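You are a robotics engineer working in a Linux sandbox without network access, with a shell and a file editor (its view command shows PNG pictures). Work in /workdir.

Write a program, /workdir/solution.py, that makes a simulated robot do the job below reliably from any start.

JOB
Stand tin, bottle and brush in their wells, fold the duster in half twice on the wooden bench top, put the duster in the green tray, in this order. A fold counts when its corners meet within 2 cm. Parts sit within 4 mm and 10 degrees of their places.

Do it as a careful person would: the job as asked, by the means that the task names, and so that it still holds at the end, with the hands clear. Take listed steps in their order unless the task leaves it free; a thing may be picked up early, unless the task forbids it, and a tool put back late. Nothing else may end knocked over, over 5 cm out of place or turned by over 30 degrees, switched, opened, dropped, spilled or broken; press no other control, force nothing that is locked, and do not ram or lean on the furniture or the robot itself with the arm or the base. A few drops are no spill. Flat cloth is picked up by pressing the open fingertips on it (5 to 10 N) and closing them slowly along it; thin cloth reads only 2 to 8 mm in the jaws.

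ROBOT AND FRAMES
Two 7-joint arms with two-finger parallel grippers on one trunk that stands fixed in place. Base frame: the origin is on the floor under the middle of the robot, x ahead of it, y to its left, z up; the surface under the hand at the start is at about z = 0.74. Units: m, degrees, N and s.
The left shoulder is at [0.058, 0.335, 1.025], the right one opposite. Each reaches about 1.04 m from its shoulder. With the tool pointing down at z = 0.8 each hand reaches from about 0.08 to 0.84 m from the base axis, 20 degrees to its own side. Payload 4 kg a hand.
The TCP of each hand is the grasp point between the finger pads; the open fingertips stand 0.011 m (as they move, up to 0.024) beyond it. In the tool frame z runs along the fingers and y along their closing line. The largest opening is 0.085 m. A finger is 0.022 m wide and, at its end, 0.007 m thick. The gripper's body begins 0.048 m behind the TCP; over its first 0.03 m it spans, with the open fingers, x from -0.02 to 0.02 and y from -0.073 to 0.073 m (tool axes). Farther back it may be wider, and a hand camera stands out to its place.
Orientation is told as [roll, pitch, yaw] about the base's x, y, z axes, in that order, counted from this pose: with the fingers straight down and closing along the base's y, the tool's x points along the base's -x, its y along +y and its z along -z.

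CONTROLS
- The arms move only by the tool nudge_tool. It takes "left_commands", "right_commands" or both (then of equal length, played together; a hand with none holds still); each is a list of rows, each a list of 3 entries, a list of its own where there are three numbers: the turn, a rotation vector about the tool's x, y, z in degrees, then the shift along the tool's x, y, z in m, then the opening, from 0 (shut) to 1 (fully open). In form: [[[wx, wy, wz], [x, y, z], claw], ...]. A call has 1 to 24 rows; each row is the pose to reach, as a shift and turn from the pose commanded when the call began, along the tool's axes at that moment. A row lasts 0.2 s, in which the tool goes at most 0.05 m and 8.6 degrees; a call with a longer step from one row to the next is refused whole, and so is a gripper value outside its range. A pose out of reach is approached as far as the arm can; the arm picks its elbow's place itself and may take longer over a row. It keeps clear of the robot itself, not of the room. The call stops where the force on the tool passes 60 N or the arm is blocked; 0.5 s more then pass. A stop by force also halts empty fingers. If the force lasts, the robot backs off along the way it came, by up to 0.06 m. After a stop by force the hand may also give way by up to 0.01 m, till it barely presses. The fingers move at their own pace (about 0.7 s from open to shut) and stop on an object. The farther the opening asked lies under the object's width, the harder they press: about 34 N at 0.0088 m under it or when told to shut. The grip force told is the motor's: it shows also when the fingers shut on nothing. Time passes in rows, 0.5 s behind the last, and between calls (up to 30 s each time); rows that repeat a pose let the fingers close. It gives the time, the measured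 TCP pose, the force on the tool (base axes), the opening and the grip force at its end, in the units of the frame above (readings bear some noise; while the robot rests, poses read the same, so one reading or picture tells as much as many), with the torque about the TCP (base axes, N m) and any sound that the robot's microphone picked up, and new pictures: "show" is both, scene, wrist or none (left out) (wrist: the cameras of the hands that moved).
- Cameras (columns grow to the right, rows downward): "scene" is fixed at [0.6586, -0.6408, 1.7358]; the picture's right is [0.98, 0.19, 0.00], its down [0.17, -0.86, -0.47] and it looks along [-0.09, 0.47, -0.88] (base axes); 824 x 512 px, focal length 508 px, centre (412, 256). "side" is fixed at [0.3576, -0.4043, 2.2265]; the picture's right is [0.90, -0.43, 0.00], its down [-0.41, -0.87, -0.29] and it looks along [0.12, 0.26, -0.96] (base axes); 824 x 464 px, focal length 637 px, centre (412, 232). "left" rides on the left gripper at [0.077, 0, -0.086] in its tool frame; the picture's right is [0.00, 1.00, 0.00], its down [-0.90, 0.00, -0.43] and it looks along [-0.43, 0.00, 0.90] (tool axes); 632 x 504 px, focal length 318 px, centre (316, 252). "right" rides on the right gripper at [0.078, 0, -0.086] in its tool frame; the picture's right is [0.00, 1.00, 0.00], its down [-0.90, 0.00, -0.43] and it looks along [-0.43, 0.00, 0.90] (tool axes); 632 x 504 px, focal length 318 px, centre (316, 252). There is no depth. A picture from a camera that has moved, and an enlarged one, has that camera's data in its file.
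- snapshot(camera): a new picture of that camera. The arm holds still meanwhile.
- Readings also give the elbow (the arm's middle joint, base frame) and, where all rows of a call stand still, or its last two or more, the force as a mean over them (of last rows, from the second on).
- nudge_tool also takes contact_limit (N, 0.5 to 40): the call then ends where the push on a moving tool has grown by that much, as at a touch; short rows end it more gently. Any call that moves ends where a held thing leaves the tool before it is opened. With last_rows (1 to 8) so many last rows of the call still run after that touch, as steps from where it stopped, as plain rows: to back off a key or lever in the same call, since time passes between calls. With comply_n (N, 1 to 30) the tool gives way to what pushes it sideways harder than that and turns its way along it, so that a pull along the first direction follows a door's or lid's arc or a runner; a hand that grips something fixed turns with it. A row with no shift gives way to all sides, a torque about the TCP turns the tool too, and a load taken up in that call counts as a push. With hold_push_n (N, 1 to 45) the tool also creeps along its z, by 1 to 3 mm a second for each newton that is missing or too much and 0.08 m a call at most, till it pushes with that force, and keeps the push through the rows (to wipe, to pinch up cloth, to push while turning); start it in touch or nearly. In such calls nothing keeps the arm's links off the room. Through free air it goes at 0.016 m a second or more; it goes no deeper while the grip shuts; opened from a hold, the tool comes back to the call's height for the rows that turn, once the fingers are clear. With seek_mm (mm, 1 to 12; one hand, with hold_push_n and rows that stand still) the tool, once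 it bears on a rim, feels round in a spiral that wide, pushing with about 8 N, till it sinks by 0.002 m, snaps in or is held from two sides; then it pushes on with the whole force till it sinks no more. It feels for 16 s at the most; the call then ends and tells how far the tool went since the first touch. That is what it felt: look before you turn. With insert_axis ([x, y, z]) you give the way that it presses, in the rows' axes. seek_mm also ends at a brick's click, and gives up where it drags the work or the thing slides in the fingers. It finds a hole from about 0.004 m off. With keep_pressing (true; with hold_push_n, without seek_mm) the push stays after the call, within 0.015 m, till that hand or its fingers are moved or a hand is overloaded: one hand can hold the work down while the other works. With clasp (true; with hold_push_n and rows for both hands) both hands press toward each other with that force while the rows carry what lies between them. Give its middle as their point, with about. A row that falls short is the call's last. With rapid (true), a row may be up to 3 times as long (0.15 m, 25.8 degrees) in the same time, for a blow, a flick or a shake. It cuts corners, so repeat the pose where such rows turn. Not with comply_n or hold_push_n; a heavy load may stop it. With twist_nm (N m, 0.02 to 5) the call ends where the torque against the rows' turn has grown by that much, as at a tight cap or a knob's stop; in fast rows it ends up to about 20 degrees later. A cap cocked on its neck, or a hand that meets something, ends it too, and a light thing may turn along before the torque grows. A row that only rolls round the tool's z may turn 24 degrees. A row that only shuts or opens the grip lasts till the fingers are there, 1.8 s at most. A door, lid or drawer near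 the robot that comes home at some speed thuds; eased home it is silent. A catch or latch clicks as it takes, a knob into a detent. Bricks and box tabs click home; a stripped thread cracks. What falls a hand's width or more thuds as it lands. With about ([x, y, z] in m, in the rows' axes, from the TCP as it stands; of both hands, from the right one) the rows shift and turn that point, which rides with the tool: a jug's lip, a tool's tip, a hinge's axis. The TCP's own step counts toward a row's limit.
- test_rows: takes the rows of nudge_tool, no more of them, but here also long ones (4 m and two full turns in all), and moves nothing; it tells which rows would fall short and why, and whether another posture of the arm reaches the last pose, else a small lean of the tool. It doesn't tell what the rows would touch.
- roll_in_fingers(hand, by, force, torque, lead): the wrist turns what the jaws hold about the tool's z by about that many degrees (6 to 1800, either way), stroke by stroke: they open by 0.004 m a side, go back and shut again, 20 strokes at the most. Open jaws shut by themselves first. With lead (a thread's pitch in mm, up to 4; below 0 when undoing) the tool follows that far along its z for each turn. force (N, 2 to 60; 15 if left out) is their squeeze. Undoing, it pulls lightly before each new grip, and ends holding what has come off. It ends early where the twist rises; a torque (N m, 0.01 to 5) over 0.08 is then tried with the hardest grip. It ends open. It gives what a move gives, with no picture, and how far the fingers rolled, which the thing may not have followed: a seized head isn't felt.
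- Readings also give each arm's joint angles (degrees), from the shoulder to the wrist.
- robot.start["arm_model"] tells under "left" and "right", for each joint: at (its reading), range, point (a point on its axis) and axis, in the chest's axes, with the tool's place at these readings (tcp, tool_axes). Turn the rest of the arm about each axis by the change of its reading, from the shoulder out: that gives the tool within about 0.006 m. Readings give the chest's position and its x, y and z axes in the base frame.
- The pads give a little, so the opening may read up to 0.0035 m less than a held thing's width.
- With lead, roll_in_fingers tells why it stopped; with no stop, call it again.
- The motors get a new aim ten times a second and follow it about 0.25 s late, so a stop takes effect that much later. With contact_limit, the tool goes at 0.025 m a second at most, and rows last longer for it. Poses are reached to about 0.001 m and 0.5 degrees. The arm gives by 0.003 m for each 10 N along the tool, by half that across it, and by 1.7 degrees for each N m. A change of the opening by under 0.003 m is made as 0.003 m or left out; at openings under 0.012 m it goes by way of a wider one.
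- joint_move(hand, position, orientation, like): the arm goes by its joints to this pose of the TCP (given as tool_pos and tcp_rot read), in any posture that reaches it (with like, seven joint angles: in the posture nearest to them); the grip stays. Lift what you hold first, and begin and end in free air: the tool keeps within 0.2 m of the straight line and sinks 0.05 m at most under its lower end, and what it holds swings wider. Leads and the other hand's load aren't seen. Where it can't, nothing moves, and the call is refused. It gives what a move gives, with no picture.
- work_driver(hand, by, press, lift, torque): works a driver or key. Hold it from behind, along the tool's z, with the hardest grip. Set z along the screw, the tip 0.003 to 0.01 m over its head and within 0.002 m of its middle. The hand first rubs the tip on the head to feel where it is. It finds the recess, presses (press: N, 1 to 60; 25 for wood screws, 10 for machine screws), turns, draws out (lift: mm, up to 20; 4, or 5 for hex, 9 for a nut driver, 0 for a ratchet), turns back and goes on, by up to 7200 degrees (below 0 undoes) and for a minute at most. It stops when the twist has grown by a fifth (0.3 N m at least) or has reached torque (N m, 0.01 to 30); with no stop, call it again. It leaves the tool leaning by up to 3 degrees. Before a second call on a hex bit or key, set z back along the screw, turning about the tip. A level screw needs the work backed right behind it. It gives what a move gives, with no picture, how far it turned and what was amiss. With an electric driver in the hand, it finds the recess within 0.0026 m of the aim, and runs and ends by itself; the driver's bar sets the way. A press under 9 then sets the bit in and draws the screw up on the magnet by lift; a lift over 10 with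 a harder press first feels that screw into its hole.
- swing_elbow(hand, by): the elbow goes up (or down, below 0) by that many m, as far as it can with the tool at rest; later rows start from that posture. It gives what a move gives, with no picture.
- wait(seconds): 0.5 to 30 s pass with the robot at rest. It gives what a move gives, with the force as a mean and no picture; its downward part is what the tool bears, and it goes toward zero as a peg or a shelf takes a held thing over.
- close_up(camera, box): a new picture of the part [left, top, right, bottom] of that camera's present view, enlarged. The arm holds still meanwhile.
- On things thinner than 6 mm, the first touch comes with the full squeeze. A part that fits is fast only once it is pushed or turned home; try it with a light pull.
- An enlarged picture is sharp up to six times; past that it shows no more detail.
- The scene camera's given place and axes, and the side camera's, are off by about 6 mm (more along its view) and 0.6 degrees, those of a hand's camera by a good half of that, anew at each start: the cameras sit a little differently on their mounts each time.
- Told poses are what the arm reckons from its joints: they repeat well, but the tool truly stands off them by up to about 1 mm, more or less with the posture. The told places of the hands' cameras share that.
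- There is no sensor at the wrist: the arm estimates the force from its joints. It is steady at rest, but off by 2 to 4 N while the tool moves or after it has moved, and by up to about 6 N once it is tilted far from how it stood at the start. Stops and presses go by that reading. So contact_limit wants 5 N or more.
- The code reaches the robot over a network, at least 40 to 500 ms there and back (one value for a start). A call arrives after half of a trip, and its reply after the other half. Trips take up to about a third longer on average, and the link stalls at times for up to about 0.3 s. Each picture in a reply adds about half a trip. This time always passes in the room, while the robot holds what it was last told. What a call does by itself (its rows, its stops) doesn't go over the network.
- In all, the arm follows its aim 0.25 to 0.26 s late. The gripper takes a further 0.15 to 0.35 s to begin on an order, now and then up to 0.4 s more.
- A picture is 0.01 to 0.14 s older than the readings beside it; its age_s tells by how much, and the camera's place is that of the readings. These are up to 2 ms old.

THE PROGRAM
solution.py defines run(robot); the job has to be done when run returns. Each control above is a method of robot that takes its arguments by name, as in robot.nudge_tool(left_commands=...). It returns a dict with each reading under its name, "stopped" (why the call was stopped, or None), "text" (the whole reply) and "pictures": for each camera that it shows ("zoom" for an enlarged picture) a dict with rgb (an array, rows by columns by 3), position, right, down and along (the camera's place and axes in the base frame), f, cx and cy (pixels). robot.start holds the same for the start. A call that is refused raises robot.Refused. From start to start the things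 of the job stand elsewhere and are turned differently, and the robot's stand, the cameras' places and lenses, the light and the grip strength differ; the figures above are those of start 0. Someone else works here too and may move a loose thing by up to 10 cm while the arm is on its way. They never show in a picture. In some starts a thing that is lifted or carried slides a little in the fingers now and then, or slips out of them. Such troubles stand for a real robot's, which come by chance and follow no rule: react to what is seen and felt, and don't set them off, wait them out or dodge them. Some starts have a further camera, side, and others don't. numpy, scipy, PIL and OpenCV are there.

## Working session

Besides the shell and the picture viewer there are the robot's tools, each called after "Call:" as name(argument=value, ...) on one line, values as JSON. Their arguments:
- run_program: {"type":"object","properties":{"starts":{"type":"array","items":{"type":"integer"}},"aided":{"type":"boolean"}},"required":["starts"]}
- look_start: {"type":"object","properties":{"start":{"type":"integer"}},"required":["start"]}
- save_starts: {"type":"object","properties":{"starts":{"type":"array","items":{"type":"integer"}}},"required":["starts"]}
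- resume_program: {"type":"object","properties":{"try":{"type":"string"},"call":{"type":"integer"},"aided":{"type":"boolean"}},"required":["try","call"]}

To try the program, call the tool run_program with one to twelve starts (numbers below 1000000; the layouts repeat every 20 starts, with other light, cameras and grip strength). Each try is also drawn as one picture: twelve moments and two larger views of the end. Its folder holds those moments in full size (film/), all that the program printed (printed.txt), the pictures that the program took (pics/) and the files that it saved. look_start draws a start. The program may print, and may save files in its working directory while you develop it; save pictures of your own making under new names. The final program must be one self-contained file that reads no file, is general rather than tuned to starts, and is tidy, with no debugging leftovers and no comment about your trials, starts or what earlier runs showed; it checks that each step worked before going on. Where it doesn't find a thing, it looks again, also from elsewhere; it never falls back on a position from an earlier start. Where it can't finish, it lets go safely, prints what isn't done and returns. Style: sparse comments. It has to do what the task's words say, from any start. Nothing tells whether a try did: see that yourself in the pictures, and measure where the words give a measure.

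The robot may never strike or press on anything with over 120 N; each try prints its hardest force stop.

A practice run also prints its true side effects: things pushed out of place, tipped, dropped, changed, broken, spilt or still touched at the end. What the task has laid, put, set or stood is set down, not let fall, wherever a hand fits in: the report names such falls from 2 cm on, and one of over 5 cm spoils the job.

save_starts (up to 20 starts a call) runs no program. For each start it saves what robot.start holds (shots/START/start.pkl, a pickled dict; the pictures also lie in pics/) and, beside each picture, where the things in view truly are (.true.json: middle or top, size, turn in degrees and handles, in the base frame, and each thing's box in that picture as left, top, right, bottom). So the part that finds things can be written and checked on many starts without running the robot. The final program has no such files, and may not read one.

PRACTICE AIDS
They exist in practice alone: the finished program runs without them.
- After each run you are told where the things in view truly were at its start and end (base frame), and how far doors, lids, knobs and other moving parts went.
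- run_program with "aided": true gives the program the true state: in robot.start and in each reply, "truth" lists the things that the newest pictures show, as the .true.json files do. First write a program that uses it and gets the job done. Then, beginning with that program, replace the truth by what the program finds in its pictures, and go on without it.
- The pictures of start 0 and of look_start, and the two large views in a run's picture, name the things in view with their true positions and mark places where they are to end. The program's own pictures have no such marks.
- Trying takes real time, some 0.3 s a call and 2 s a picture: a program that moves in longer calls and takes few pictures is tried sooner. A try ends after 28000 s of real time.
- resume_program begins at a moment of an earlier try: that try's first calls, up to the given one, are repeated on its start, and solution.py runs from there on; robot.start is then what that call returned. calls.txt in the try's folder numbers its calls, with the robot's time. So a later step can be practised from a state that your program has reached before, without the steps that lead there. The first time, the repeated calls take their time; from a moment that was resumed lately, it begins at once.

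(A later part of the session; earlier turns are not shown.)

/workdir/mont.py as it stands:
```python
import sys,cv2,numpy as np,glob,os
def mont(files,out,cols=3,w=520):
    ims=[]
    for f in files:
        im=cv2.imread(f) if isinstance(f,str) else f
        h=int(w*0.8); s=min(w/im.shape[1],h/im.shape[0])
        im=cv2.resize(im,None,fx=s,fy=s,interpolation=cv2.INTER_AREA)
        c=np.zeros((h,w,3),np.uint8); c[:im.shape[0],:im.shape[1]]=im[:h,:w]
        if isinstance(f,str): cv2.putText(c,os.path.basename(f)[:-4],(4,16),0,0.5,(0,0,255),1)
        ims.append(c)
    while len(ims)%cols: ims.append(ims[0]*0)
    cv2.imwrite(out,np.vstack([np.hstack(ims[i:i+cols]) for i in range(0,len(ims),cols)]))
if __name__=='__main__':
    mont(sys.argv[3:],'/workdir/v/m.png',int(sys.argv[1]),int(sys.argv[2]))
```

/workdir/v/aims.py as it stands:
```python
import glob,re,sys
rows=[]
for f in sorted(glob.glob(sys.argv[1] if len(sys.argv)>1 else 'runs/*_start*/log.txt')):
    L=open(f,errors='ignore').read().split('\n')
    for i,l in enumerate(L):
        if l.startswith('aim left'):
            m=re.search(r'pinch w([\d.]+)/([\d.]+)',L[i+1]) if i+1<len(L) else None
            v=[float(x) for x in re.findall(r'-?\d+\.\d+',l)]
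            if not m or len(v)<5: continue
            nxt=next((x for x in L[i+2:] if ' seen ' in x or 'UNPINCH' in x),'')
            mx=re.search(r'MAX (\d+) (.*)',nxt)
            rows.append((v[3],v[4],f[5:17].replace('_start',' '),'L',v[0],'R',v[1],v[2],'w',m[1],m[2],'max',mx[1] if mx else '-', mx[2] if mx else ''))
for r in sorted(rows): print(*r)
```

Call:
run_program(starts=[617,438,436,452,420,451,570,562,623,625,633,635], aided=true)

```text
start 617: the program ran to its end; ended at 237 s after 146 calls; force stops 0; side effects: none; picture: runs/069_start617/film.png
truly, at the start (base frame, m): green tray middle [0.533, -0.279, 0.752], turned -21.0 degrees; polish tin middle [0.543, 0.279, 0.758], turned 126.0 degrees; oil bottle middle [0.742, 0.243, 0.789], turned -64.0 degrees; track brush middle [0.638, 0.269, 0.783], turned 138.0 degrees; duster middle [0.54, 0.06, 0.742], its own corners [[0.365, 0.199, 0.741], [0.398, -0.111, 0.741], [0.715, -0.076, 0.742], [0.679, 0.22, 0.741]], 98% lying open; wooden bench top top [0.562, -0.025, 0.74], turned 90.0 degrees; green tray top [0.496, -0.264, 0.744], turned -21.0 degrees; guide block middle [0.545, 0.455, 0.751], turned -90.0 degrees; guide block middle [0.615, 0.455, 0.751], turned -90.0 degrees; sash stile middle [0.615, 0.53, 0.8], turned -180.0 degrees; sash roller middle [0.52, 0.54, 0.758], turned -90.0 degrees
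truly, at the end (base frame, m): green tray middle [0.531, -0.282, 0.752], turned -21.0 degrees; polish tin middle [0.605, -0.377, 0.762], turned 134.0 degrees; oil bottle middle [0.63, -0.309, 0.793], turned -65.0 degrees; track brush middle [0.651, -0.253, 0.787], turned 23.0 degrees; duster middle [0.492, -0.264, 0.747], its own corners [[0.445, -0.166, 0.75], [0.449, -0.168, 0.745], [0.45, -0.165, 0.747], [0.454, -0.166, 0.749]], 27% lying open; wooden bench top top [0.562, -0.025, 0.74], turned 90.0 degrees; green tray top [0.494, -0.268, 0.744], turned -21.0 degrees; dust seal middle [0.44, 0.625, 0.752], turned -90.0 degrees; sash roller middle [0.52, 0.54, 0.758], turned -90.0 degrees; sash roller middle [0.52, 0.625, 0.758], turned -90.0 degrees; guide block middle [0.545, 0.455, 0.751], turned -90.0 degrees; sash stile middle [0.615, 0.53, 0.8], turned -180.0 degrees; sash stile middle [0.615, 0.615, 0.8], turned -180.0 degrees; roller rail middle [0.405, 0.825, 0.762], turned -90.0 degrees; guide block middle [0.615, 0.455, 0.751], turned -90.0 degrees; roller carton middle [0.425, -0.51, 0.75], turned 0.0 degrees
truly, parts that move: brown card box inner wall turns from 90 (shut) to 0 (open) degrees: -0 at the start, -0 to -0 on the way, -0 at the end; brown card box wall top turns from 90 (shut) to 0 (open) degrees: -0 at the start, -0 to -0 on the way, -0 at the end; brown card box left front ear turns from 90 (shut) to 0 (open) degrees: -0 at the start, -0 to -0 on the way, -0 at the end; brown card box front wall turns from 90 (shut) to 0 (open) degrees: -0 at the start, -0 to -0 on the way, -0 at the end; brown card box right front ear turns from 90 (shut) to 0 (open) degrees: -0 at the start, -0 to -0 on the way, -0 at the end; brown card box right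 side turns from 90 (shut) to 0 (open) degrees: 0 at the start, 0 to 0 on the way, 0 at the end

start 438: the program ran to its end; ended at 297 s after 141 calls; force stops 0; side effects: none; picture: runs/069_start438/film.png
truly, at the start (base frame, m): green tray middle [0.589, -0.331, 0.752], turned 150.0 degrees; polish tin middle [0.755, 0.189, 0.758], turned -116.0 degrees; oil bottle middle [0.536, 0.246, 0.789], turned -117.0 degrees; track brush middle [0.731, 0.027, 0.783], turned -98.0 degrees; duster middle [0.54, 0.01, 0.742], its own corners [[0.365, 0.149, 0.741], [0.398, -0.161, 0.741], [0.715, -0.126, 0.742], [0.68, 0.169, 0.741]], 98% lying open; wooden bench top top [0.561, -0.075, 0.74], turned 90.0 degrees; green tray top [0.624, -0.351, 0.744], turned 150.0 degrees; guide block middle [0.545, 0.405, 0.751], turned -90.0 degrees; guide block middle [0.615, 0.405, 0.751], turned -90.0 degrees; sash stile middle [0.615, 0.48, 0.8], turned -180.0 degrees; roller carton middle [0.425, -0.56, 0.75], turned 0.0 degrees; rivet carton middle [0.56, -0.56, 0.748], turned 0.0 degrees; sash roller middle [0.52, 0.49, 0.758], turned -90.0 degrees; sash stile middle [0.615, 0.565, 0.8], turned -180.0 degrees; sash roller middle [0.52, 0.575, 0.758], turned -90.0 degrees
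truly, at the end (base frame, m): green tray middle [0.591, -0.329, 0.752], turned 149.0 degrees; polish tin middle [0.536, -0.224, 0.762], turned -84.0 degrees; oil bottle middle [0.499, -0.284, 0.793], turned -116.0 degrees; track brush middle [0.467, -0.336, 0.787], turned -67.0 degrees; duster middle [0.626, -0.344, 0.748], its own corners [[0.596, -0.239, 0.749], [0.6, -0.247, 0.745], [0.616, -0.236, 0.746], [0.601, -0.241, 0.748]], 28% lying open; wooden bench top top [0.561, -0.075, 0.74], turned 90.0 degrees; green tray top [0.625, -0.349, 0.744], turned 149.0 degrees; dust seal middle [0.44, 0.575, 0.752], turned -90.0 degrees; sash roller middle [0.52, 0.575, 0.758], turned -90.0 degrees; sash roller middle [0.52, 0.49, 0.758], turned -90.0 degrees; roller rail middle [0.405, 0.775, 0.762], turned -90.0 degrees; sash stile middle [0.615, 0.565, 0.8], turned -180.0 degrees; sash stile middle [0.615, 0.48, 0.8], turned -180.0 degrees; guide block middle [0.545, 0.405, 0.751], turned -90.0 degrees; rivet carton middle [0.56, -0.56, 0.748], turned 0.0 degrees; guide block middle [0.615, 0.405, 0.751], turned -90.0 degrees
truly, parts that move: brown card box inner wall turns from 90 (shut) to 0 (open) degrees: -0 at the start, -0 to -0 on the way, -0 at the end; brown card box right front ear turns from 90 (shut) to 0 (open) degrees: -0 at the start, -0 to -0 on the way, -0 at the end; brown card box wall top turns from 90 (shut) to 0 (open) degrees: -0 at the start, -0 to -0 on the way, -0 at the end; brown card box front wall turns from 90 (shut) to 0 (open) degrees: -0 at the start, -0 to -0 on the way, -0 at the end; brown card box right side turns from 90 (shut) to 0 (open) degrees: 0 at the start, 0 to 0 on the way, 0 at the end; brown card box left front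 ear turns from 90 (shut) to 0 (open) degrees: -0 at the start, -0 to -0 on the way, -0 at the end

start 436: the program ran to its end; ended at 229 s after 132 calls; force stops 0; side effects: none; picture: runs/069_start436/film.png
truly, at the start (base frame, m): green tray middle [0.56, -0.395, 0.752], turned -7.0 degrees; polish tin middle [0.482, 0.17, 0.758], turned 33.0 degrees; oil bottle middle [0.736, -0.04, 0.789], turned -109.0 degrees; track brush middle [0.69, 0.156, 0.783], turned -106.0 degrees; duster middle [0.515, -0.06, 0.742], its own corners [[0.331, 0.067, 0.741], [0.386, -0.241, 0.741], [0.699, -0.183, 0.742], [0.643, 0.11, 0.741]], 98% lying open; wooden bench top top [0.562, -0.125, 0.74], turned 90.0 degrees; green tray top [0.521, -0.39, 0.744], turned -7.0 degrees; rivet carton middle [0.56, -0.61, 0.748], turned 0.0 degrees; roller carton middle [0.425, -0.61, 0.75], turned 0.0 degrees; brown card box inner wall middle [0.515, -0.721, 0.741], turned to -0.0 degrees (shut 90.0, open 0.0); guide block middle [0.545, 0.355, 0.751], turned -90.0 degrees; brown card box wall top middle [0.515, -0.75, 0.741], turned to -0.0 degrees (shut 90.0, open 0.0); guide block middle [0.615, 0.355, 0.751], turned -90.0 degrees; brown card box front wall middle [0.515, -0.78, 0.741], turned to -0.0 degrees (shut 90.0, open 0.0); sash stile middle [0.615, 0.43, 0.8], turned -180.0 degrees; brown card box left front ear middle [0.628, -0.781, 0.741], turned to -0.0 degrees (shut 90.0, open 0.0)
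truly, at the end (base frame, m): green tray middle [0.56, -0.395, 0.752], turned -7.0 degrees; polish tin middle [0.653, -0.469, 0.762], turned 31.0 degrees; oil bottle middle [0.662, -0.396, 0.793], turned -109.0 degrees; track brush middle [0.668, -0.338, 0.787], turned 174.0 degrees; duster middle [0.518, -0.384, 0.747], its own corners [[0.45, -0.3, 0.75], [0.451, -0.305, 0.745], [0.454, -0.298, 0.746], [0.458, -0.298, 0.749]], 26% lying open; wooden bench top top [0.562, -0.125, 0.74], turned 90.0 degrees; green tray top [0.52, -0.39, 0.744], turned -7.0 degrees; dust seal middle [0.44, 0.525, 0.752], turned -90.0 degrees; roller rail middle [0.405, 0.725, 0.762], turned -90.0 degrees; sash roller middle [0.52, 0.525, 0.758], turned -90.0 degrees; sash roller middle [0.52, 0.44, 0.758], turned -90.0 degrees; sash stile middle [0.615, 0.515, 0.8], turned -180.0 degrees; sash stile middle [0.615, 0.43, 0.8], turned -180.0 degrees; guide block middle [0.545, 0.355, 0.751], turned -90.0 degrees; roller carton middle [0.425, -0.61, 0.75], turned 0.0 degrees; rivet carton middle [0.56, -0.61, 0.748], turned 0.0 degrees
truly, parts that move: brown card box inner wall turns from 90 (shut) to 0 (open) degrees: -0 at the start, -0 to -0 on the way, -0 at the end; brown card box wall top turns from 90 (shut) to 0 (open) degrees: -0 at the start, -0 to -0 on the way, -0 at the end; brown card box front wall turns from 90 (shut) to 0 (open) degrees: -0 at the start, -0 to -0 on the way, -0 at the end; brown card box left front ear turns from 90 (shut) to 0 (open) degrees: -0 at the start, -0 to -0 on the way, -0 at the end; brown card box right front ear turns from 90 (shut) to 0 (open) degrees: -0 at the start, -0 to -0 on the way, -0 at the end; brown card box right side turns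 from 90 (shut) to 0 (open) degrees: 0 at the start, 0 to 0 on the way, 0 at the end

start 452: the program ran to its end; ended at 230 s after 147 calls; force stops 0; side effects: none; picture: runs/069_start452/film.png
truly, at the start (base frame, m): green tray middle [0.578, -0.259, 0.752], turned -11.0 degrees; polish tin middle [0.668, 0.288, 0.758], turned -98.0 degrees; oil bottle middle [0.441, 0.335, 0.789], turned 40.0 degrees; track brush middle [0.632, 0.363, 0.783], turned 88.0 degrees; duster middle [0.549, 0.067, 0.742], its own corners [[0.375, 0.207, 0.741], [0.407, -0.104, 0.741], [0.724, -0.07, 0.742], [0.689, 0.227, 0.741]], 98% lying open; wooden bench top top [0.562, -0.025, 0.74], turned 90.0 degrees; green tray top [0.539, -0.251, 0.744], turned -11.0 degrees; guide block middle [0.545, 0.455, 0.751], turned -90.0 degrees; guide block middle [0.615, 0.455, 0.751], turned -90.0 degrees; sash stile middle [0.615, 0.53, 0.8], turned -180.0 degrees; sash roller middle [0.52, 0.54, 0.758], turned -90.0 degrees
truly, at the end (base frame, m): green tray middle [0.578, -0.258, 0.752], turned -11.0 degrees; polish tin middle [0.666, -0.338, 0.762], turned -93.0 degrees; oil bottle middle [0.68, -0.267, 0.793], turned 35.0 degrees; track brush middle [0.691, -0.208, 0.787], turned -22.0 degrees; duster middle [0.538, -0.246, 0.747], its own corners [[0.475, -0.157, 0.75], [0.479, -0.16, 0.745], [0.482, -0.155, 0.746], [0.486, -0.156, 0.749]], 27% lying open; wooden bench top top [0.562, -0.025, 0.74], turned 90.0 degrees; green tray top [0.538, -0.251, 0.744], turned -11.0 degrees; dust seal middle [0.44, 0.625, 0.752], turned -90.0 degrees; sash roller middle [0.52, 0.54, 0.758], turned -90.0 degrees; guide block middle [0.545, 0.455, 0.751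], turned -90.0 degrees; sash stile middle [0.615, 0.53, 0.8], turned -180.0 degrees; sash stile middle [0.615, 0.615, 0.8], turned -180.0 degrees; guide block middle [0.615, 0.455, 0.751], turned -90.0 degrees; roller carton middle [0.425, -0.51, 0.75], turned 0.0 degrees; rivet carton middle [0.56, -0.51, 0.748], turned 0.0 degrees
truly, parts that move: brown card box inner wall turns from 90 (shut) to 0 (open) degrees: -0 at the start, -0 to -0 on the way, -0 at the end; brown card box left front ear turns from 90 (shut) to 0 (open) degrees: -0 at the start, -0 to -0 on the way, -0 at the end; brown card box wall top turns from 90 (shut) to 0 (open) degrees: -0 at the start, -0 to -0 on the way, -0 at the end; brown card box front wall turns from 90 (shut) to 0 (open) degrees: -0 at the start, -0 to -0 on the way, -0 at the end; brown card box right side turns from 90 (shut) to 0 (open) degrees: 0 at the start, 0 to 0 on the way, 0 at the end

start 420: the program ran to its end; ended at 247 s after 135 calls; force stops 0; side effects: none; picture: runs/069_start420/film.png
truly, at the start (base frame, m): green tray middle [0.648, -0.282, 0.752], turned 2.0 degrees; polish tin middle [0.59, 0.267, 0.758], turned 67.0 degrees; oil bottle middle [0.762, 0.12, 0.789], turned -82.0 degrees; track brush middle [0.734, 0.186, 0.783], turned 8.0 degrees; duster middle [0.59, 0.01, 0.742], its own corners [[0.415, 0.149, 0.741], [0.448, -0.161, 0.741], [0.765, -0.126, 0.742], [0.73, 0.169, 0.741]], 98% lying open; wooden bench top top [0.611, -0.075, 0.74], turned 90.0 degrees; green tray top [0.608, -0.284, 0.744], turned 2.0 degrees; guide block middle [0.595, 0.405, 0.751], turned -90.0 degrees
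truly, at the end (base frame, m): green tray middle [0.648, -0.283, 0.752], turned 2.0 degrees; polish tin middle [0.752, -0.341, 0.762], turned 67.0 degrees; oil bottle middle [0.749, -0.269, 0.793], turned -79.0 degrees; track brush middle [0.748, -0.211, 0.787], turned -80.0 degrees; duster middle [0.604, -0.279, 0.747], its own corners [[0.519, -0.21, 0.75], [0.526, -0.208, 0.745], [0.525, -0.205, 0.747], [0.53, -0.204, 0.749]], 26% lying open; wooden bench top top [0.611, -0.075, 0.74], turned 90.0 degrees; green tray top [0.608, -0.284, 0.744], turned 2.0 degrees; dust seal middle [0.49, 0.575, 0.752], turned -90.0 degrees; sash roller middle [0.57, 0.575, 0.758], turned -90.0 degrees; sash roller middle [0.57, 0.49, 0.758], turned -90.0 degrees; roller rail middle [0.455, 0.775, 0.762], turned -90.0 degrees; guide block middle [0.595, 0.405, 0.751], turned -90.0 degrees; sash stile middle [0.665, 0.565, 0.8], turned -180.0 degrees; sash stile middle [0.665, 0.48, 0.8], turned -180.0 degrees; guide block middle [0.665, 0.405, 0.751], turned -90.0 degrees; rivet carton middle [0.61, -0.56, 0.748], turned 0.0 degrees
truly, parts that move: brown card box inner wall turns from 90 (shut) to 0 (open) degrees: -0 at the start, -0 to -0 on the way, -0 at the end; brown card box left front ear turns from 90 (shut) to 0 (open) degrees: -0 at the start, -0 to -0 on the way, -0 at the end; brown card box wall top turns from 90 (shut) to 0 (open) degrees: -0 at the start, -0 to -0 on the way, -0 at the end; brown card box right front ear turns from 90 (shut) to 0 (open) degrees: -0 at the start, -0 to -0 on the way, -0 at the end; brown card box front wall turns from 90 (shut) to 0 (open) degrees: -0 at the start, -0 to -0 on the way, -0 at the end; brown card box right side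 turns from 90 (shut) to 0 (open) degrees: 0 at the start, 0 to 0 on the way, 0 at the end

start 451: the program ran to its end; ended at 249 s after 149 calls; force stops 0; side effects: none; picture: runs/069_start451/film.png
truly, at the start (base frame, m): green tray middle [0.593, -0.261, 0.752], turned -25.0 degrees; polish tin middle [0.736, 0.301, 0.758], turned -75.0 degrees; oil bottle middle [0.497, 0.343, 0.789], turned 33.0 degrees; track brush middle [0.658, 0.37, 0.783], turned -75.0 degrees; duster middle [0.54, 0.11, 0.742], its own corners [[0.365, 0.249, 0.741], [0.398, -0.061, 0.741], [0.715, -0.026, 0.742], [0.679, 0.27, 0.741]], 98% lying open; wooden bench top top [0.561, 0.025, 0.74], turned 90.0 degrees; green tray top [0.556, -0.244, 0.744], turned -25.0 degrees; guide block middle [0.545, 0.505, 0.751], turned -90.0 degrees; guide block middle [0.615, 0.505, 0.751], turned -90.0 degrees; sash stile middle [0.615, 0.58, 0.8], turned -180.0 degrees; sash roller middle [0.52, 0.59, 0.758], turned -90.0 degrees; sash stile middle [0.615, 0.665, 0.8], turned -180.0 degrees; sash roller middle [0.52, 0.675, 0.758], turned -90.0 degrees; dust seal middle [0.44, 0.675, 0.752], turned -90.0 degrees
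truly, at the end (base frame, m): green tray middle [0.593, -0.261, 0.752], turned -25.0 degrees; polish tin middle [0.659, -0.359, 0.762], turned -91.0 degrees; oil bottle middle [0.689, -0.295, 0.793], turned 29.0 degrees; track brush middle [0.715, -0.24, 0.787], turned 168.0 degrees; duster middle [0.557, -0.239, 0.748], its own corners [[0.513, -0.138, 0.748], [0.526, -0.138, 0.745], [0.529, -0.135, 0.748], [0.532, -0.138, 0.749]], 28% lying open; wooden bench top top [0.561, 0.025, 0.74], turned 90.0 degrees; green tray top [0.556, -0.244, 0.744], turned -25.0 degrees; dust seal middle [0.44, 0.675, 0.752], turned -90.0 degrees; sash roller middle [0.52, 0.59, 0.758], turned -90.0 degrees; guide block middle [0.545, 0.505, 0.751], turned -90.0 degrees; sash roller middle [0.52, 0.675, 0.758], turned -90.0 degrees; sash stile middle [0.615, 0.58, 0.8], turned -180.0 degrees; sash stile middle [0.615, 0.665, 0.8], turned -180.0 degrees; guide block middle [0.615, 0.505, 0.751], turned -90.0 degrees; rivet carton middle [0.56, -0.46, 0.748], turned 0.0 degrees; roller carton middle [0.425, -0.46, 0.75], turned 0.0 degrees
truly, parts that move: brown card box inner wall turns from 90 (shut) to 0 (open) degrees: -0 at the start, -0 to -0 on the way, -0 at the end

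start 570: the program ran to its end; ended at 285 s after 175 calls; force stops 0; side effects: none; picture: runs/069_start570/film.png
truly, at the start (base frame, m): green tray middle [0.505, -0.244, 0.752], turned -115.0 degrees; polish tin middle [0.597, 0.314, 0.758], turned -12.0 degrees; oil bottle middle [0.414, 0.282, 0.789], turned 178.0 degrees; track brush middle [0.536, 0.379, 0.783], turned -32.0 degrees; duster middle [0.49, 0.11, 0.742], its own corners [[0.315, 0.249, 0.741], [0.348, -0.061, 0.741], [0.665, -0.026, 0.742], [0.63, 0.269, 0.741]], 98% lying open; wooden bench top top [0.511, 0.025, 0.74], turned 90.0 degrees; green tray top [0.522, -0.208, 0.744], turned -115.0 degrees; guide block middle [0.495, 0.505, 0.751], turned -90.0 degrees; guide block middle [0.565, 0.505, 0.751], turned -90.0 degrees; sash stile middle [0.565, 0.58, 0.8], turned -180.0 degrees
truly, at the end (base frame, m): green tray middle [0.505, -0.244, 0.752], turned -115.0 degrees; polish tin middle [0.405, -0.309, 0.762], turned 1.0 degrees; oil bottle middle [0.47, -0.34, 0.793], turned 146.0 degrees; track brush middle [0.525, -0.365, 0.787], turned -42.0 degrees; duster middle [0.518, -0.208, 0.747], its own corners [[0.414, -0.243, 0.75], [0.419, -0.24, 0.745], [0.415, -0.234, 0.747], [0.415, -0.234, 0.749]], 27% lying open; wooden bench top top [0.511, 0.025, 0.74], turned 90.0 degrees; green tray top [0.522, -0.208, 0.744], turned -115.0 degrees; sash roller middle [0.47, 0.59, 0.758], turned -90.0 degrees; guide block middle [0.495, 0.505, 0.751], turned -90.0 degrees; sash roller middle [0.47, 0.675, 0.758], turned -90.0 degrees; sash stile middle [0.565, 0.58, 0.8], turned -180.0 degrees; sash stile middle [0.565, 0.665, 0.8], turned -180.0 degrees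; guide block middle [0.565, 0.505, 0.751], turned -90.0 degrees; roller rail middle [0.355, 0.875, 0.762], turned -90.0 degrees; rivet carton middle [0.51, -0.46, 0.748], turned 0.0 degrees; roller carton middle [0.375, -0.46, 0.75], turned 0.0 degrees
truly, parts that move: brown card box inner wall turns from 90 (shut) to 0 (open) degrees: -0 at the start, -0 to -0 on the way, -0 at the end; brown card box wall top turns from 90 (shut) to 0 (open) degrees: -0 at the start, -0 to -0 on the way, -0 at the end; brown card box right front ear turns from 90 (shut) to 0 (open) degrees: -0 at the start, -0 to -0 on the way, -0 at the end; brown card box front wall turns from 90 (shut) to 0 (open) degrees: -0 at the start, -0 to -0 on the way, -0 at the end; brown card box left front ear turns from 90 (shut) to 0 (open) degrees: -0 at the start, -0 to -0 on the way, -0 at the end; brown card box right side turns from 90 (shut) to 0 (open) degrees: 0 at the start, 0 to 0 on the way, 0 at the end

start 562: the program ran to its end; ended at 230 s after 135 calls; force stops 0; side effects: none; picture: runs/069_start562/film.png
truly, at the start (base frame, m): green tray middle [0.455, -0.293, 0.752], turned 175.0 degrees; polish tin middle [0.625, 0.127, 0.758], turned 172.0 degrees; oil bottle middle [0.592, 0.285, 0.789], turned 160.0 degrees; track brush middle [0.447, 0.225, 0.783], turned -116.0 degrees; duster middle [0.44, 0.01, 0.742], its own corners [[0.265, 0.149, 0.741], [0.298, -0.161, 0.741], [0.615, -0.126, 0.742], [0.579, 0.17, 0.741]], 98% lying open; wooden bench top top [0.462, -0.075, 0.74], turned 90.0 degrees; green tray top [0.495, -0.296, 0.744], turned 175.0 degrees; guide block middle [0.515, 0.405, 0.751], turned -90.0 degrees; guide block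 middle [0.445, 0.405, 0.751], turned -90.0 degrees; sash stile middle [0.515, 0.48, 0.8], turned -180.0 degrees; sash roller middle [0.42, 0.49, 0.758], turned -90.0 degrees; sash stile middle [0.515, 0.565, 0.8], turned -180.0 degrees; rivet carton middle [0.46, -0.56, 0.748], turned 0.0 degrees; sash roller middle [0.42, 0.575, 0.758], turned -90.0 degrees
truly, at the end (base frame, m): green tray middle [0.456, -0.293, 0.752], turned 175.0 degrees; polish tin middle [0.36, -0.223, 0.762], turned -137.0 degrees; oil bottle middle [0.354, -0.294, 0.793], turned -173.0 degrees; track brush middle [0.348, -0.353, 0.787], turned -116.0 degrees; duster middle [0.494, -0.294, 0.747], its own corners [[0.427, -0.209, 0.749], [0.427, -0.214, 0.745], [0.428, -0.21, 0.747], [0.431, -0.209, 0.748]], 26% lying open; wooden bench top top [0.462, -0.075, 0.74], turned 90.0 degrees; green tray top [0.495, -0.297, 0.744], turned 175.0 degrees; dust seal middle [0.34, 0.575, 0.752], turned -90.0 degrees; sash roller middle [0.42, 0.575, 0.758], turned -90.0 degrees; sash roller middle [0.42, 0.49, 0.758], turned -90.0 degrees; sash stile middle [0.515, 0.565, 0.8], turned -180.0 degrees; sash stile middle [0.515, 0.48, 0.8], turned -180.0 degrees; guide block middle [0.445, 0.405, 0.751], turned -90.0 degrees; roller rail middle [0.305, 0.775, 0.762], turned -90.0 degrees; guide block middle [0.515, 0.405, 0.751], turned -90.0 degrees; rivet carton middle [0.46, -0.56, 0.748], turned 0.0 degrees
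truly, parts that move: brown card box inner wall turns from 90 (shut) to 0 (open) degrees: -0 at the start, -0 to -0 on the way, -0 at the end; brown card box wall top turns from 90 (shut) to 0 (open) degrees: -0 at the start, -0 to -0 on the way, -0 at the end; brown card box right front ear turns from 90 (shut) to 0 (open) degrees: -0 at the start, -0 to -0 on the way, -0 at the end; brown card box front wall turns from 90 (shut) to 0 (open) degrees: -0 at the start, -0 to -0 on the way, -0 at the end; brown card box left front ear turns from 90 (shut) to 0 (open) degrees: -0 at the start, -0 to -0 on the way, -0 at the end; brown card box right side turns from 90 (shut) to 0 (open) degrees: 0 at the start, 0 to 0 on the way, 0 at the end

start 623: the program ran to its end; ended at 294 s after 168 calls; force stops 0; side effects: none; picture: runs/069_start623/film.png
truly, at the start (base frame, m): green tray middle [0.577, -0.295, 0.752], turned -12.0 degrees; polish tin middle [0.646, 0.282, 0.758], turned -115.0 degrees; oil bottle middle [0.731, 0.179, 0.789], turned 66.0 degrees; track brush middle [0.555, 0.29, 0.783], turned -34.0 degrees; duster middle [0.511, 0.077, 0.742], its own corners [[0.344, 0.225, 0.741], [0.361, -0.087, 0.741], [0.679, -0.067, 0.742], [0.658, 0.23, 0.741]], 98% lying open; wooden bench top top [0.562, -0.025, 0.74], turned 90.0 degrees; green tray top [0.538, -0.286, 0.744], turned -12.0 degrees; guide block middle [0.545, 0.455, 0.751], turned -90.0 degrees; guide block middle [0.615, 0.455, 0.751], turned -90.0 degrees; sash stile middle [0.615, 0.53, 0.8], turned -180.0 degrees; sash roller middle [0.52, 0.54, 0.758], turned -90.0 degrees
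truly, at the end (base frame, m): green tray middle [0.576, -0.294, 0.752], turned -12.0 degrees; polish tin middle [0.662, -0.375, 0.762], turned -159.0 degrees; oil bottle middle [0.678, -0.305, 0.793], turned 61.0 degrees; track brush middle [0.69, -0.247, 0.787], turned -143.0 degrees; duster middle [0.532, -0.28, 0.747], its own corners [[0.465, -0.195, 0.75], [0.472, -0.194, 0.745], [0.472, -0.19, 0.747], [0.478, -0.19, 0.749]], 27% lying open; wooden bench top top [0.562, -0.025, 0.74], turned 90.0 degrees; green tray top [0.537, -0.285, 0.744], turned -12.0 degrees; dust seal middle [0.44, 0.625, 0.752], turned -90.0 degrees; sash roller middle [0.52, 0.54, 0.758], turned -90.0 degrees; sash roller middle [0.52, 0.625, 0.758], turned -90.0 degrees; guide block middle [0.545, 0.455, 0.751], turned -90.0 degrees; sash stile middle [0.615, 0.53, 0.8], turned -180.0 degrees; sash stile middle [0.615, 0.615, 0.8], turned -180.0 degrees; roller rail middle [0.405, 0.825, 0.762], turned -90.0 degrees; guide block middle [0.615, 0.455, 0.751], turned -90.0 degrees; roller carton middle [0.425, -0.51, 0.75], turned 0.0 degrees
truly, parts that move: brown card box inner wall turns from 90 (shut) to 0 (open) degrees: -0 at the start, -0 to -0 on the way, -0 at the end; brown card box left front ear turns from 90 (shut) to 0 (open) degrees: -0 at the start, -0 to -0 on the way, -0 at the end; brown card box wall top turns from 90 (shut) to 0 (open) degrees: -0 at the start, -0 to -0 on the way, -0 at the end; brown card box front wall turns from 90 (shut) to 0 (open) degrees: -0 at the start, -0 to -0 on the way, -0 at the end; brown card box right front ear turns from 90 (shut) to 0 (open) degrees: -0 at the start, -0 to -0 on the way, -0 at the end; brown card box right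 side turns from 90 (shut) to 0 (open) degrees: 0 at the start, 0 to 0 on the way, 0 at the end

start 625: the program ran to its end; ended at 334 s after 183 calls; force stops 0; side effects: none; picture: runs/069_start625/film.png
truly, at the start (base frame, m): green tray middle [0.556, -0.174, 0.752], turned -87.0 degrees; polish tin middle [0.538, 0.387, 0.759], turned 87.0 degrees; oil bottle middle [0.659, 0.427, 0.789], turned 164.0 degrees; track brush middle [0.648, 0.346, 0.783], turned -78.0 degrees; duster middle [0.447, 0.208, 0.742], its own corners [[0.263, 0.335, 0.741], [0.317, 0.027, 0.741], [0.631, 0.085, 0.742], [0.577, 0.377, 0.741]], 98% lying open; wooden bench top top [0.461, 0.075, 0.74], turned 90.0 degrees; green tray top [0.554, -0.134, 0.744], turned -87.0 degrees; guide block middle [0.515, 0.555, 0.751], turned -90.0 degrees; guide block middle [0.445, 0.555, 0.751], turned -90.0 degrees; sash stile middle [0.515, 0.63, 0.8], turned -180.0 degrees; sash roller middle [0.42, 0.64, 0.758], turned -90.0 degrees; rivet carton middle [0.46, -0.41, 0.748], turned 0.0 degrees; sash stile middle [0.515, 0.715, 0.8], turned -180.0 degrees; roller carton middle [0.325, -0.41, 0.75], turned 0.0 degrees; sash roller middle [0.42, 0.725, 0.758], turned -90.0 degrees
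truly, at the end (base frame, m): green tray middle [0.556, -0.173, 0.752], turned -87.0 degrees; polish tin middle [0.5, -0.278, 0.762], turned 86.0 degrees; oil bottle middle [0.572, -0.275, 0.793], turned 161.0 degrees; track brush middle [0.631, -0.271, 0.787], turned 139.0 degrees; duster middle [0.551, -0.125, 0.747], its own corners [[0.474, -0.049, 0.75], [0.474, -0.056, 0.745], [0.476, -0.05, 0.746], [0.479, -0.048, 0.748]], 25% lying open; wooden bench top top [0.461, 0.075, 0.74], turned 90.0 degrees; green tray top [0.554, -0.133, 0.744], turned -87.0 degrees; guide block middle [0.445, 0.555, 0.751], turned -90.0 degrees; sash roller middle [0.42, 0.64, 0.758], turned -90.0 degrees; sash stile middle [0.515, 0.63, 0.8], turned -180.0 degrees; dust seal middle [0.34, 0.725, 0.752], turned -90.0 degrees; guide block middle [0.515, 0.555, 0.751], turned -90.0 degrees; sash roller middle [0.42, 0.725, 0.758], turned -90.0 degrees; sash stile middle [0.515, 0.715, 0.8], turned -180.0 degrees; rivet carton middle [0.46, -0.41, 0.748], turned 0.0 degrees
truly, parts that move: brown card box inner wall turns from 90 (shut) to 0 (open) degrees: -0 at the start, -0 to -0 on the way, -0 at the end; brown card box front wall turns from 90 (shut) to 0 (open) degrees: -0 at the start, -0 to -0 on the way, -0 at the end; brown card box wall top turns from 90 (shut) to 0 (open) degrees: -0 at the start, -0 to -0 on the way, -0 at the end; brown card box left front ear turns from 90 (shut) to 0 (open) degrees: -0 at the start, -0 to -0 on the way, -0 at the end; brown card box right front ear turns from 90 (shut) to 0 (open) degrees: -0 at the start, -0 to -0 on the way, -0 at the end; brown card box right side turns from 90 (shut) to 0 (open) degrees: 0 at the start, 0 to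 0 on the way, 0 at the end; brown card box right back ear turns from 90 (shut) to 0 (open) degrees: 0 at the start, 0 to 0 on the way, 0 at the end; brown card box back wall turns from 90 (shut) to 0 (open) degrees: -0 at the start, -0 to -0 on the way, -0 at the end

start 633: the program ran to its end; ended at 245 s after 143 calls; force stops 0; side effects: none; picture: runs/069_start633/film.png
truly, at the start (base frame, m): green tray middle [0.567, -0.299, 0.752], turned 78.0 degrees; polish tin middle [0.674, 0.293, 0.758], turned 12.0 degrees; oil bottle middle [0.547, 0.247, 0.79], turned -115.0 degrees; track brush middle [0.611, 0.325, 0.783], turned -131.0 degrees; duster middle [0.528, 0.087, 0.742], its own corners [[0.355, 0.224, 0.741], [0.388, -0.082, 0.741], [0.701, -0.049, 0.742], [0.669, 0.243, 0.741]], 96% lying open; wooden bench top top [0.562, -0.025, 0.74], turned 90.0 degrees; green tray top [0.559, -0.338, 0.744], turned 78.0 degrees; guide block middle [0.545, 0.455, 0.751], turned -90.0 degrees
truly, at the end (base frame, m): green tray middle [0.567, -0.3, 0.752], turned 79.0 degrees; polish tin middle [0.648, -0.212, 0.762], turned -98.0 degrees; oil bottle middle [0.578, -0.197, 0.793], turned -136.0 degrees; track brush middle [0.518, -0.186, 0.787], turned -133.0 degrees; duster middle [0.555, -0.336, 0.748], its own corners [[0.462, -0.392, 0.75], [0.469, -0.394, 0.745], [0.462, -0.39, 0.746], [0.462, -0.386, 0.749]], 26% lying open; wooden bench top top [0.562, -0.025, 0.74], turned 90.0 degrees; green tray top [0.559, -0.339, 0.744], turned 79.0 degrees; dust seal middle [0.44, 0.625, 0.752], turned -90.0 degrees; sash roller middle [0.52, 0.54, 0.758], turned -90.0 degrees; sash roller middle [0.52, 0.625, 0.758],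 turned -90.0 degrees; guide block middle [0.545, 0.455, 0.751], turned -90.0 degrees; sash stile middle [0.615, 0.53, 0.8], turned -180.0 degrees; sash stile middle [0.615, 0.615, 0.8], turned -180.0 degrees; rivet carton middle [0.56, -0.51, 0.748], turned 0.0 degrees; roller carton middle [0.425, -0.51, 0.75], turned 0.0 degrees; guide block middle [0.615, 0.455, 0.751], turned -90.0 degrees
truly, parts that move: brown card box right front ear turns from 90 (shut) to 0 (open) degrees: -0 at the start, -0 to -0 on the way, -0 at the end; brown card box inner wall turns from 90 (shut) to 0 (open) degrees: -0 at the start, -0 to -0 on the way, -0 at the end; brown card box wall top turns from 90 (shut) to 0 (open) degrees: -0 at the start, -0 to -0 on the way, -0 at the end; brown card box front wall turns from 90 (shut) to 0 (open) degrees: -0 at the start, -0 to -0 on the way, -0 at the end; brown card box right side turns from 90 (shut) to 0 (open) degrees: 0 at the start, 0 to 0 on the way, 0 at the end; brown card box left front ear turns from 90 (shut) to 0 (open) degrees: -0 at the start, -0 to -0 on the way, -0 at the end

start 635: the program ran to its end; ended at 248 s after 125 calls; force stops 0; side effects: none; picture: runs/069_start635/film.png
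truly, at the start (base frame, m): green tray middle [0.416, -0.207, 0.752], turned 16.0 degrees; polish tin middle [0.652, 0.248, 0.758], turned -96.0 degrees; oil bottle middle [0.379, 0.352, 0.789], turned 154.0 degrees; track brush middle [0.467, 0.287, 0.783], turned -165.0 degrees; duster middle [0.416, 0.105, 0.742], its own corners [[0.233, 0.234, 0.741], [0.285, -0.075, 0.741], [0.599, -0.02, 0.742], [0.545, 0.273, 0.741]], 98% lying open; wooden bench top top [0.461, 0.025, 0.74], turned 90.0 degrees; green tray top [0.377, -0.218, 0.744], turned 16.0 degrees; guide block middle [0.515, 0.505, 0.751], turned -90.0 degrees; guide block middle [0.445, 0.505, 0.751], turned -90.0 degrees; sash stile middle [0.515, 0.58, 0.8], turned -180.0 degrees; rivet carton middle [0.46, -0.46, 0.748], turned 0.0 degrees; roller carton middle [0.325, -0.46, 0.75], turned 0.0 degrees
truly, at the end (base frame, m): green tray middle [0.416, -0.207, 0.752], turned 16.0 degrees; polish tin middle [0.356, -0.269, 0.769], turned -78.0 degrees; oil bottle middle [0.379, 0.352, 0.789], turned 154.0 degrees; track brush middle [0.467, 0.287, 0.783], turned -165.0 degrees; duster middle [0.416, 0.105, 0.742], its own corners [[0.233, 0.234, 0.741], [0.285, -0.075, 0.741], [0.599, -0.02, 0.742], [0.545, 0.273, 0.741]], 98% lying open; wooden bench top top [0.461, 0.025, 0.74], turned 90.0 degrees; green tray top [0.377, -0.218, 0.744], turned 16.0 degrees; roller carton middle [0.325, -0.46, 0.75], turned 0.0 degrees; brown card box right front ear middle [0.302, -0.631, 0.741], turned to -0.0 degrees (shut 90.0, open 0.0); brown card box inner wall middle [0.415, -0.571, 0.741], turned to -0.0 degrees (shut 90.0, open 0.0); brown card box wall top middle [0.415, -0.6, 0.741], turned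 to -0.0 degrees (shut 90.0, open 0.0); brown card box front wall middle [0.415, -0.63, 0.741], turned to -0.0 degrees (shut 90.0, open 0.0); rivet carton middle [0.46, -0.46, 0.748], turned 0.0 degrees; brown card box right side middle [0.302, -0.748, 0.741], turned to 0.0 degrees (shut 90.0, open 0.0); brown card box left front ear middle [0.528, -0.631, 0.741], turned to -0.0 degrees (shut 90.0, open 0.0); brown card box middle [0.415, -0.748, 0.741], turned -180.0 degrees
truly, parts that move: brown card box inner wall turns from 90 (shut) to 0 (open) degrees: -0 at the start, -0 to -0 on the way, -0 at the end; brown card box wall top turns from 90 (shut) to 0 (open) degrees: -0 at the start, -0 to -0 on the way, -0 at the end; brown card box front wall turns from 90 (shut) to 0 (open) degrees: -0 at the start, -0 to -0 on the way, -0 at the end; brown card box left front ear turns from 90 (shut) to 0 (open) degrees: -0 at the start, -0 to -0 on the way, -0 at the end; brown card box right front ear turns from 90 (shut) to 0 (open) degrees: -0 at the start, -0 to -0 on the way, -0 at the end; brown card box right side turns from 90 (shut) to 0 (open) degrees: 0 at the start, 0 to 0 on the way, 0 at the end
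```

```bash
cd /workdir && cp v/final_b.py solution.py && python3 v/aims.py 'runs/069_start*/log.txt'; grep -a -e Stopped -e Error -e UNPINCH -e LYING runs/069_start*/log.txt | cut -c1-170
```

```text
-0.3 -2.8 069 438 L 14.8 R 18.8 23.3 w 3.2 2.8 max 22 0-3(-4 4 2) 1-2(-14 -16 -1) 3-2(-16 -12 2)
0.6 0.2 069 617 L 18.3 R 15.9 20.9 w 4.0 4.8 max 14 0-3(-14 -2 0) 1-2(-3 -5 -1) 3-2(7 3 3)
2.7 1.7 069 625 L 16.2 R 18.8 23.3 w 3.2 4.0 max 15 0-3(-7 -2 1) 1-2(-4 -8 -1) 3-2(4 4 3)
2.7 2.3 069 570 L 18.2 R 13.9 19.9 w 3.2 4.0 max 15 0-3(-15 -2 1) 1-2(-5 -6 -2) 3-2(1 2 2)
2.8 0.9 069 452 L 17.0 R 16.7 21.7 w 3.9 5.9 max 15 0-3(-15 -2 1) 1-2(-6 -11 -2) 3-2(4 -1 2)
3.2 3.2 069 436 L 18.4 R 14.7 19.2 w 4.0 4.4 max 14 0-3(-13 -1 1) 1-2(-7 -8 -1) 3-2(4 0 3)
4.2 3.8 069 623 L 18.0 R 14.8 20.8 w 3.6 6.1 max 15 0-3(-15 0 0) 1-2(-5 -7 -1) 3-2(6 -1 3)
4.4 3.4 069 451 L 16.8 R 16.6 20.6 w 3.2 5.9 max 21 0-3(-19 -8 -3) 1-2(-4 -9 -2) 3-2(4 1 2)
4.9 3.4 069 420 L 16.7 R 17.7 21.7 w 4.0 6.1 max 15 0-3(-15 -3 0) 1-2(-3 -8 -1) 3-2(5 1 3)
5.0 3.1 069 562 L 17.5 R 16.5 21.0 w 3.2 3.6 max 12 0-3(-6 1 1) 1-2(-1 -7 -1) 3-2(5 3 1)
5.0 4.1 069 633 L 17.8 R 15.8 20.8 w 4.0 4.4 max 13 0-3(-9 0 1) 1-2(-5 -7 -1) 3-2(5 1 3)
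runs/069_start635/log.txt:46s tin take True right [0. 0.] -195 LYING
runs/069_start635/log.txt:69s tin take False left [-50.  -0.] 191 LYING
runs/069_start635/log.txt:83s tin take False left [-50.  -0.] 193 LYING
runs/069_start635/log.txt:98s tin take False left [-50.  -0.] 196 LYING
runs/069_start635/log.txt:111s tin take False left [-50.  -0.] 195 LYING
runs/069_start635/log.txt:124s tin take False left [-50.  -0.] 193 LYING
runs/069_start635/log.txt:138s tin take False left [-50.  -0.] 196 LYING
runs/069_start635/log.txt:151s tin take False left [-50.  -0.] 194 LYING
runs/069_start635/log.txt:165s tin take False left [-50.  -0.] 198 LYING
runs/069_start635/log.txt:178s tin take False left [-50.  -0.] 195 LYING
runs/069_start635/log.txt:192s tin take False left [-50.  -0.] 193 LYING
runs/069_start635/log.txt:206s tin take False left [-50.  -0.] 194 LYING
runs/069_start635/log.txt:220s tin take False left [-50.  -0.] 197 LYING
runs/069_start635/log.txt:233s tin take False left [-50.  -0.] 194 LYING
runs/069_start635/log.txt:248s tin take False left [-50.  -0.] 196 LYING
runs/069_start635/log.txt:Stopped: the tin does not stand in its well. Not done: stand the tin in its well, stand the bottle in its well, stand the brush in its well, fol
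```

```bash
cd /workdir && head -16 runs/069_start635/log.txt | cut -c1-230; head -50 runs/069_start635/calls.txt | tr '\n' ';'; echo; P=$(ls runs/069_start635/pics/*.png | grep -v /000_ | sed -n 4,12p); echo $P; python3 mont.py 3 520 $P
```

```text
18s tin take True right [-37.  -0.] -176 
OFF 33s right 1 0 [ 371. -217.  907.] -199 [ 35. -12.] [  79   12   31  143   70   30 -132] stopped in row 6 (right hand): the held thing left the tool; heard: thud stopped in row 6 (right hand): the held thing left the tool; the 
37s tin let go NOT SEATED w60.1 inhand[-120.7    0.2  183.4] tilt90 z3 well[-203.    39.3]
46s tin take True right [0. 0.] -195 LYING
58s tin let go NOT SEATED w59.6 inhand[  4.1   0.4 113.3] tilt90 z2 well[-175.   -30.7]
OFF 65s left 94 4 [ 270. -287.  839.] 191 [49.  9.] [  72   57  -39   72   72   92 -134] None left hand out of reach, approached as far as the arm can: row 1 (row 1: the arm would meet the other arm; short by 0.036 m and 2.0
OFF 65s right 1 0 [ 330. -550. 1000.] -200 [0. 0.] [  3  10  50 107  -9  66  30] None left hand out of reach, approached as far as the arm can: row 1 (row 1: the arm would meet the other arm; short by 0.036 m and 2.0
OFF 66s left 51 0 [ 274. -216. 1000.] 191 [45.  8.] [  72   53  -39   70   70   95 -129] None left hand out of reach, approached as far as the arm can: row 2 (row 2: the arm would meet the other arm; short by 0.018 m and 0.0
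66s unwind left
OFF 67s left 130 4 [ 270. -287.  839.] 191 [49.  9.] [  72   53  -39   70   70   95 -129] None left hand out of reach, approached as far as the arm can: row 2 (row 2: the arm would meet the other arm; short by 0.031 m and 2.0
69s tin take False left [-50.  -0.] 191 LYING
OFF 70s left 131 5 [ 269. -287.  839.] 193 [49. 11.] [  72   53  -39   70   70   95 -129] None left hand out of reach, approached as far as the arm can: row 2 (row 2: the arm would meet the other arm; short by 0.031 m and 2.0
OFF 70s left 52 0 [ 274. -216. 1000.] 191 [45.  8.] [  72   53  -39   70   70   95 -129] None left hand out of reach, approached as far as the arm can: row 1 (row 1: the arm would meet the other arm; short by 0.026 m and 0.0
78s unwind left
OFF 81s left 101 6 [ 269. -287.  839.] 193 [49. 11.] [  85   51   -9   69   51   80 -121] None left hand out of reach, approached as far as the arm can: row 15 (row 15: the arm would meet the other arm; short by 0.032 m and 3
83s tin take False left [-50.  -0.] 193 LYING
1 5.7 s nudge_tool;2 6.7 s nudge_tool;3 6.8 s snapshot;4 6.9 s snapshot;5 12.6 s nudge_tool;6 12.7 s snapshot;7 13.9 s nudge_tool;8 14.0 s snapshot;9 15.3 s nudge_tool;10 17.7 s nudge_tool;11 18.8 s nudge_tool;12 20.5 s nudge_tool;13 21.7 s nudge_tool;14 22.8 s nudge_tool;15 24.0 s nudge_tool;16 25.2 s nudge_tool;17 26.3 s nudge_tool;18 27.5 s nudge_tool;19 28.7 s nudge_tool;20 29.7 s nudge_tool;21 29.8 s snapshot;22 32.8 s nudge_tool;23 34.9 s nudge_tool;24 36.1 s nudge_tool;25 37.1 s nudge_tool;26 37.2 s snapshot;27 40.5 s nudge_tool;28 40.6 s snapshot;29 43.3 s nudge_tool;30 45.7 s nudge_tool;31 46.8 s nudge_tool;32 47.8 s nudge_tool;33 48.8 s nudge_tool;34 49.6 s nudge_tool;35 50.4 s nudge_tool;36 53.5 s nudge_tool;37 55.5 s nudge_tool;38 56.7 s nudge_tool;39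 57.7 s nudge_tool;40 57.8 s snapshot;41 64.5 s nudge_tool;42 65.3 s nudge_tool;43 66.3 s nudge_tool;44 67.4 s nudge_tool;45 67.5 s snapshot;46 68.6 s nudge_tool;47 69.7 s nudge_tool;48 70.5 s nudge_tool;49 77.5 s joint_move;50 81.4 s nudge_tool;
runs/069_start635/pics/010_right.png runs/069_start635/pics/026_right.png runs/069_start635/pics/032_right.png runs/069_start635/pics/035_right.png runs/069_start635/pics/049_right.png runs/069_start635/pics/056_left.png runs/069_start635/pics/064_left.png runs/069_start635/pics/072_left.png runs/069_start635/pics/080_left.png
```

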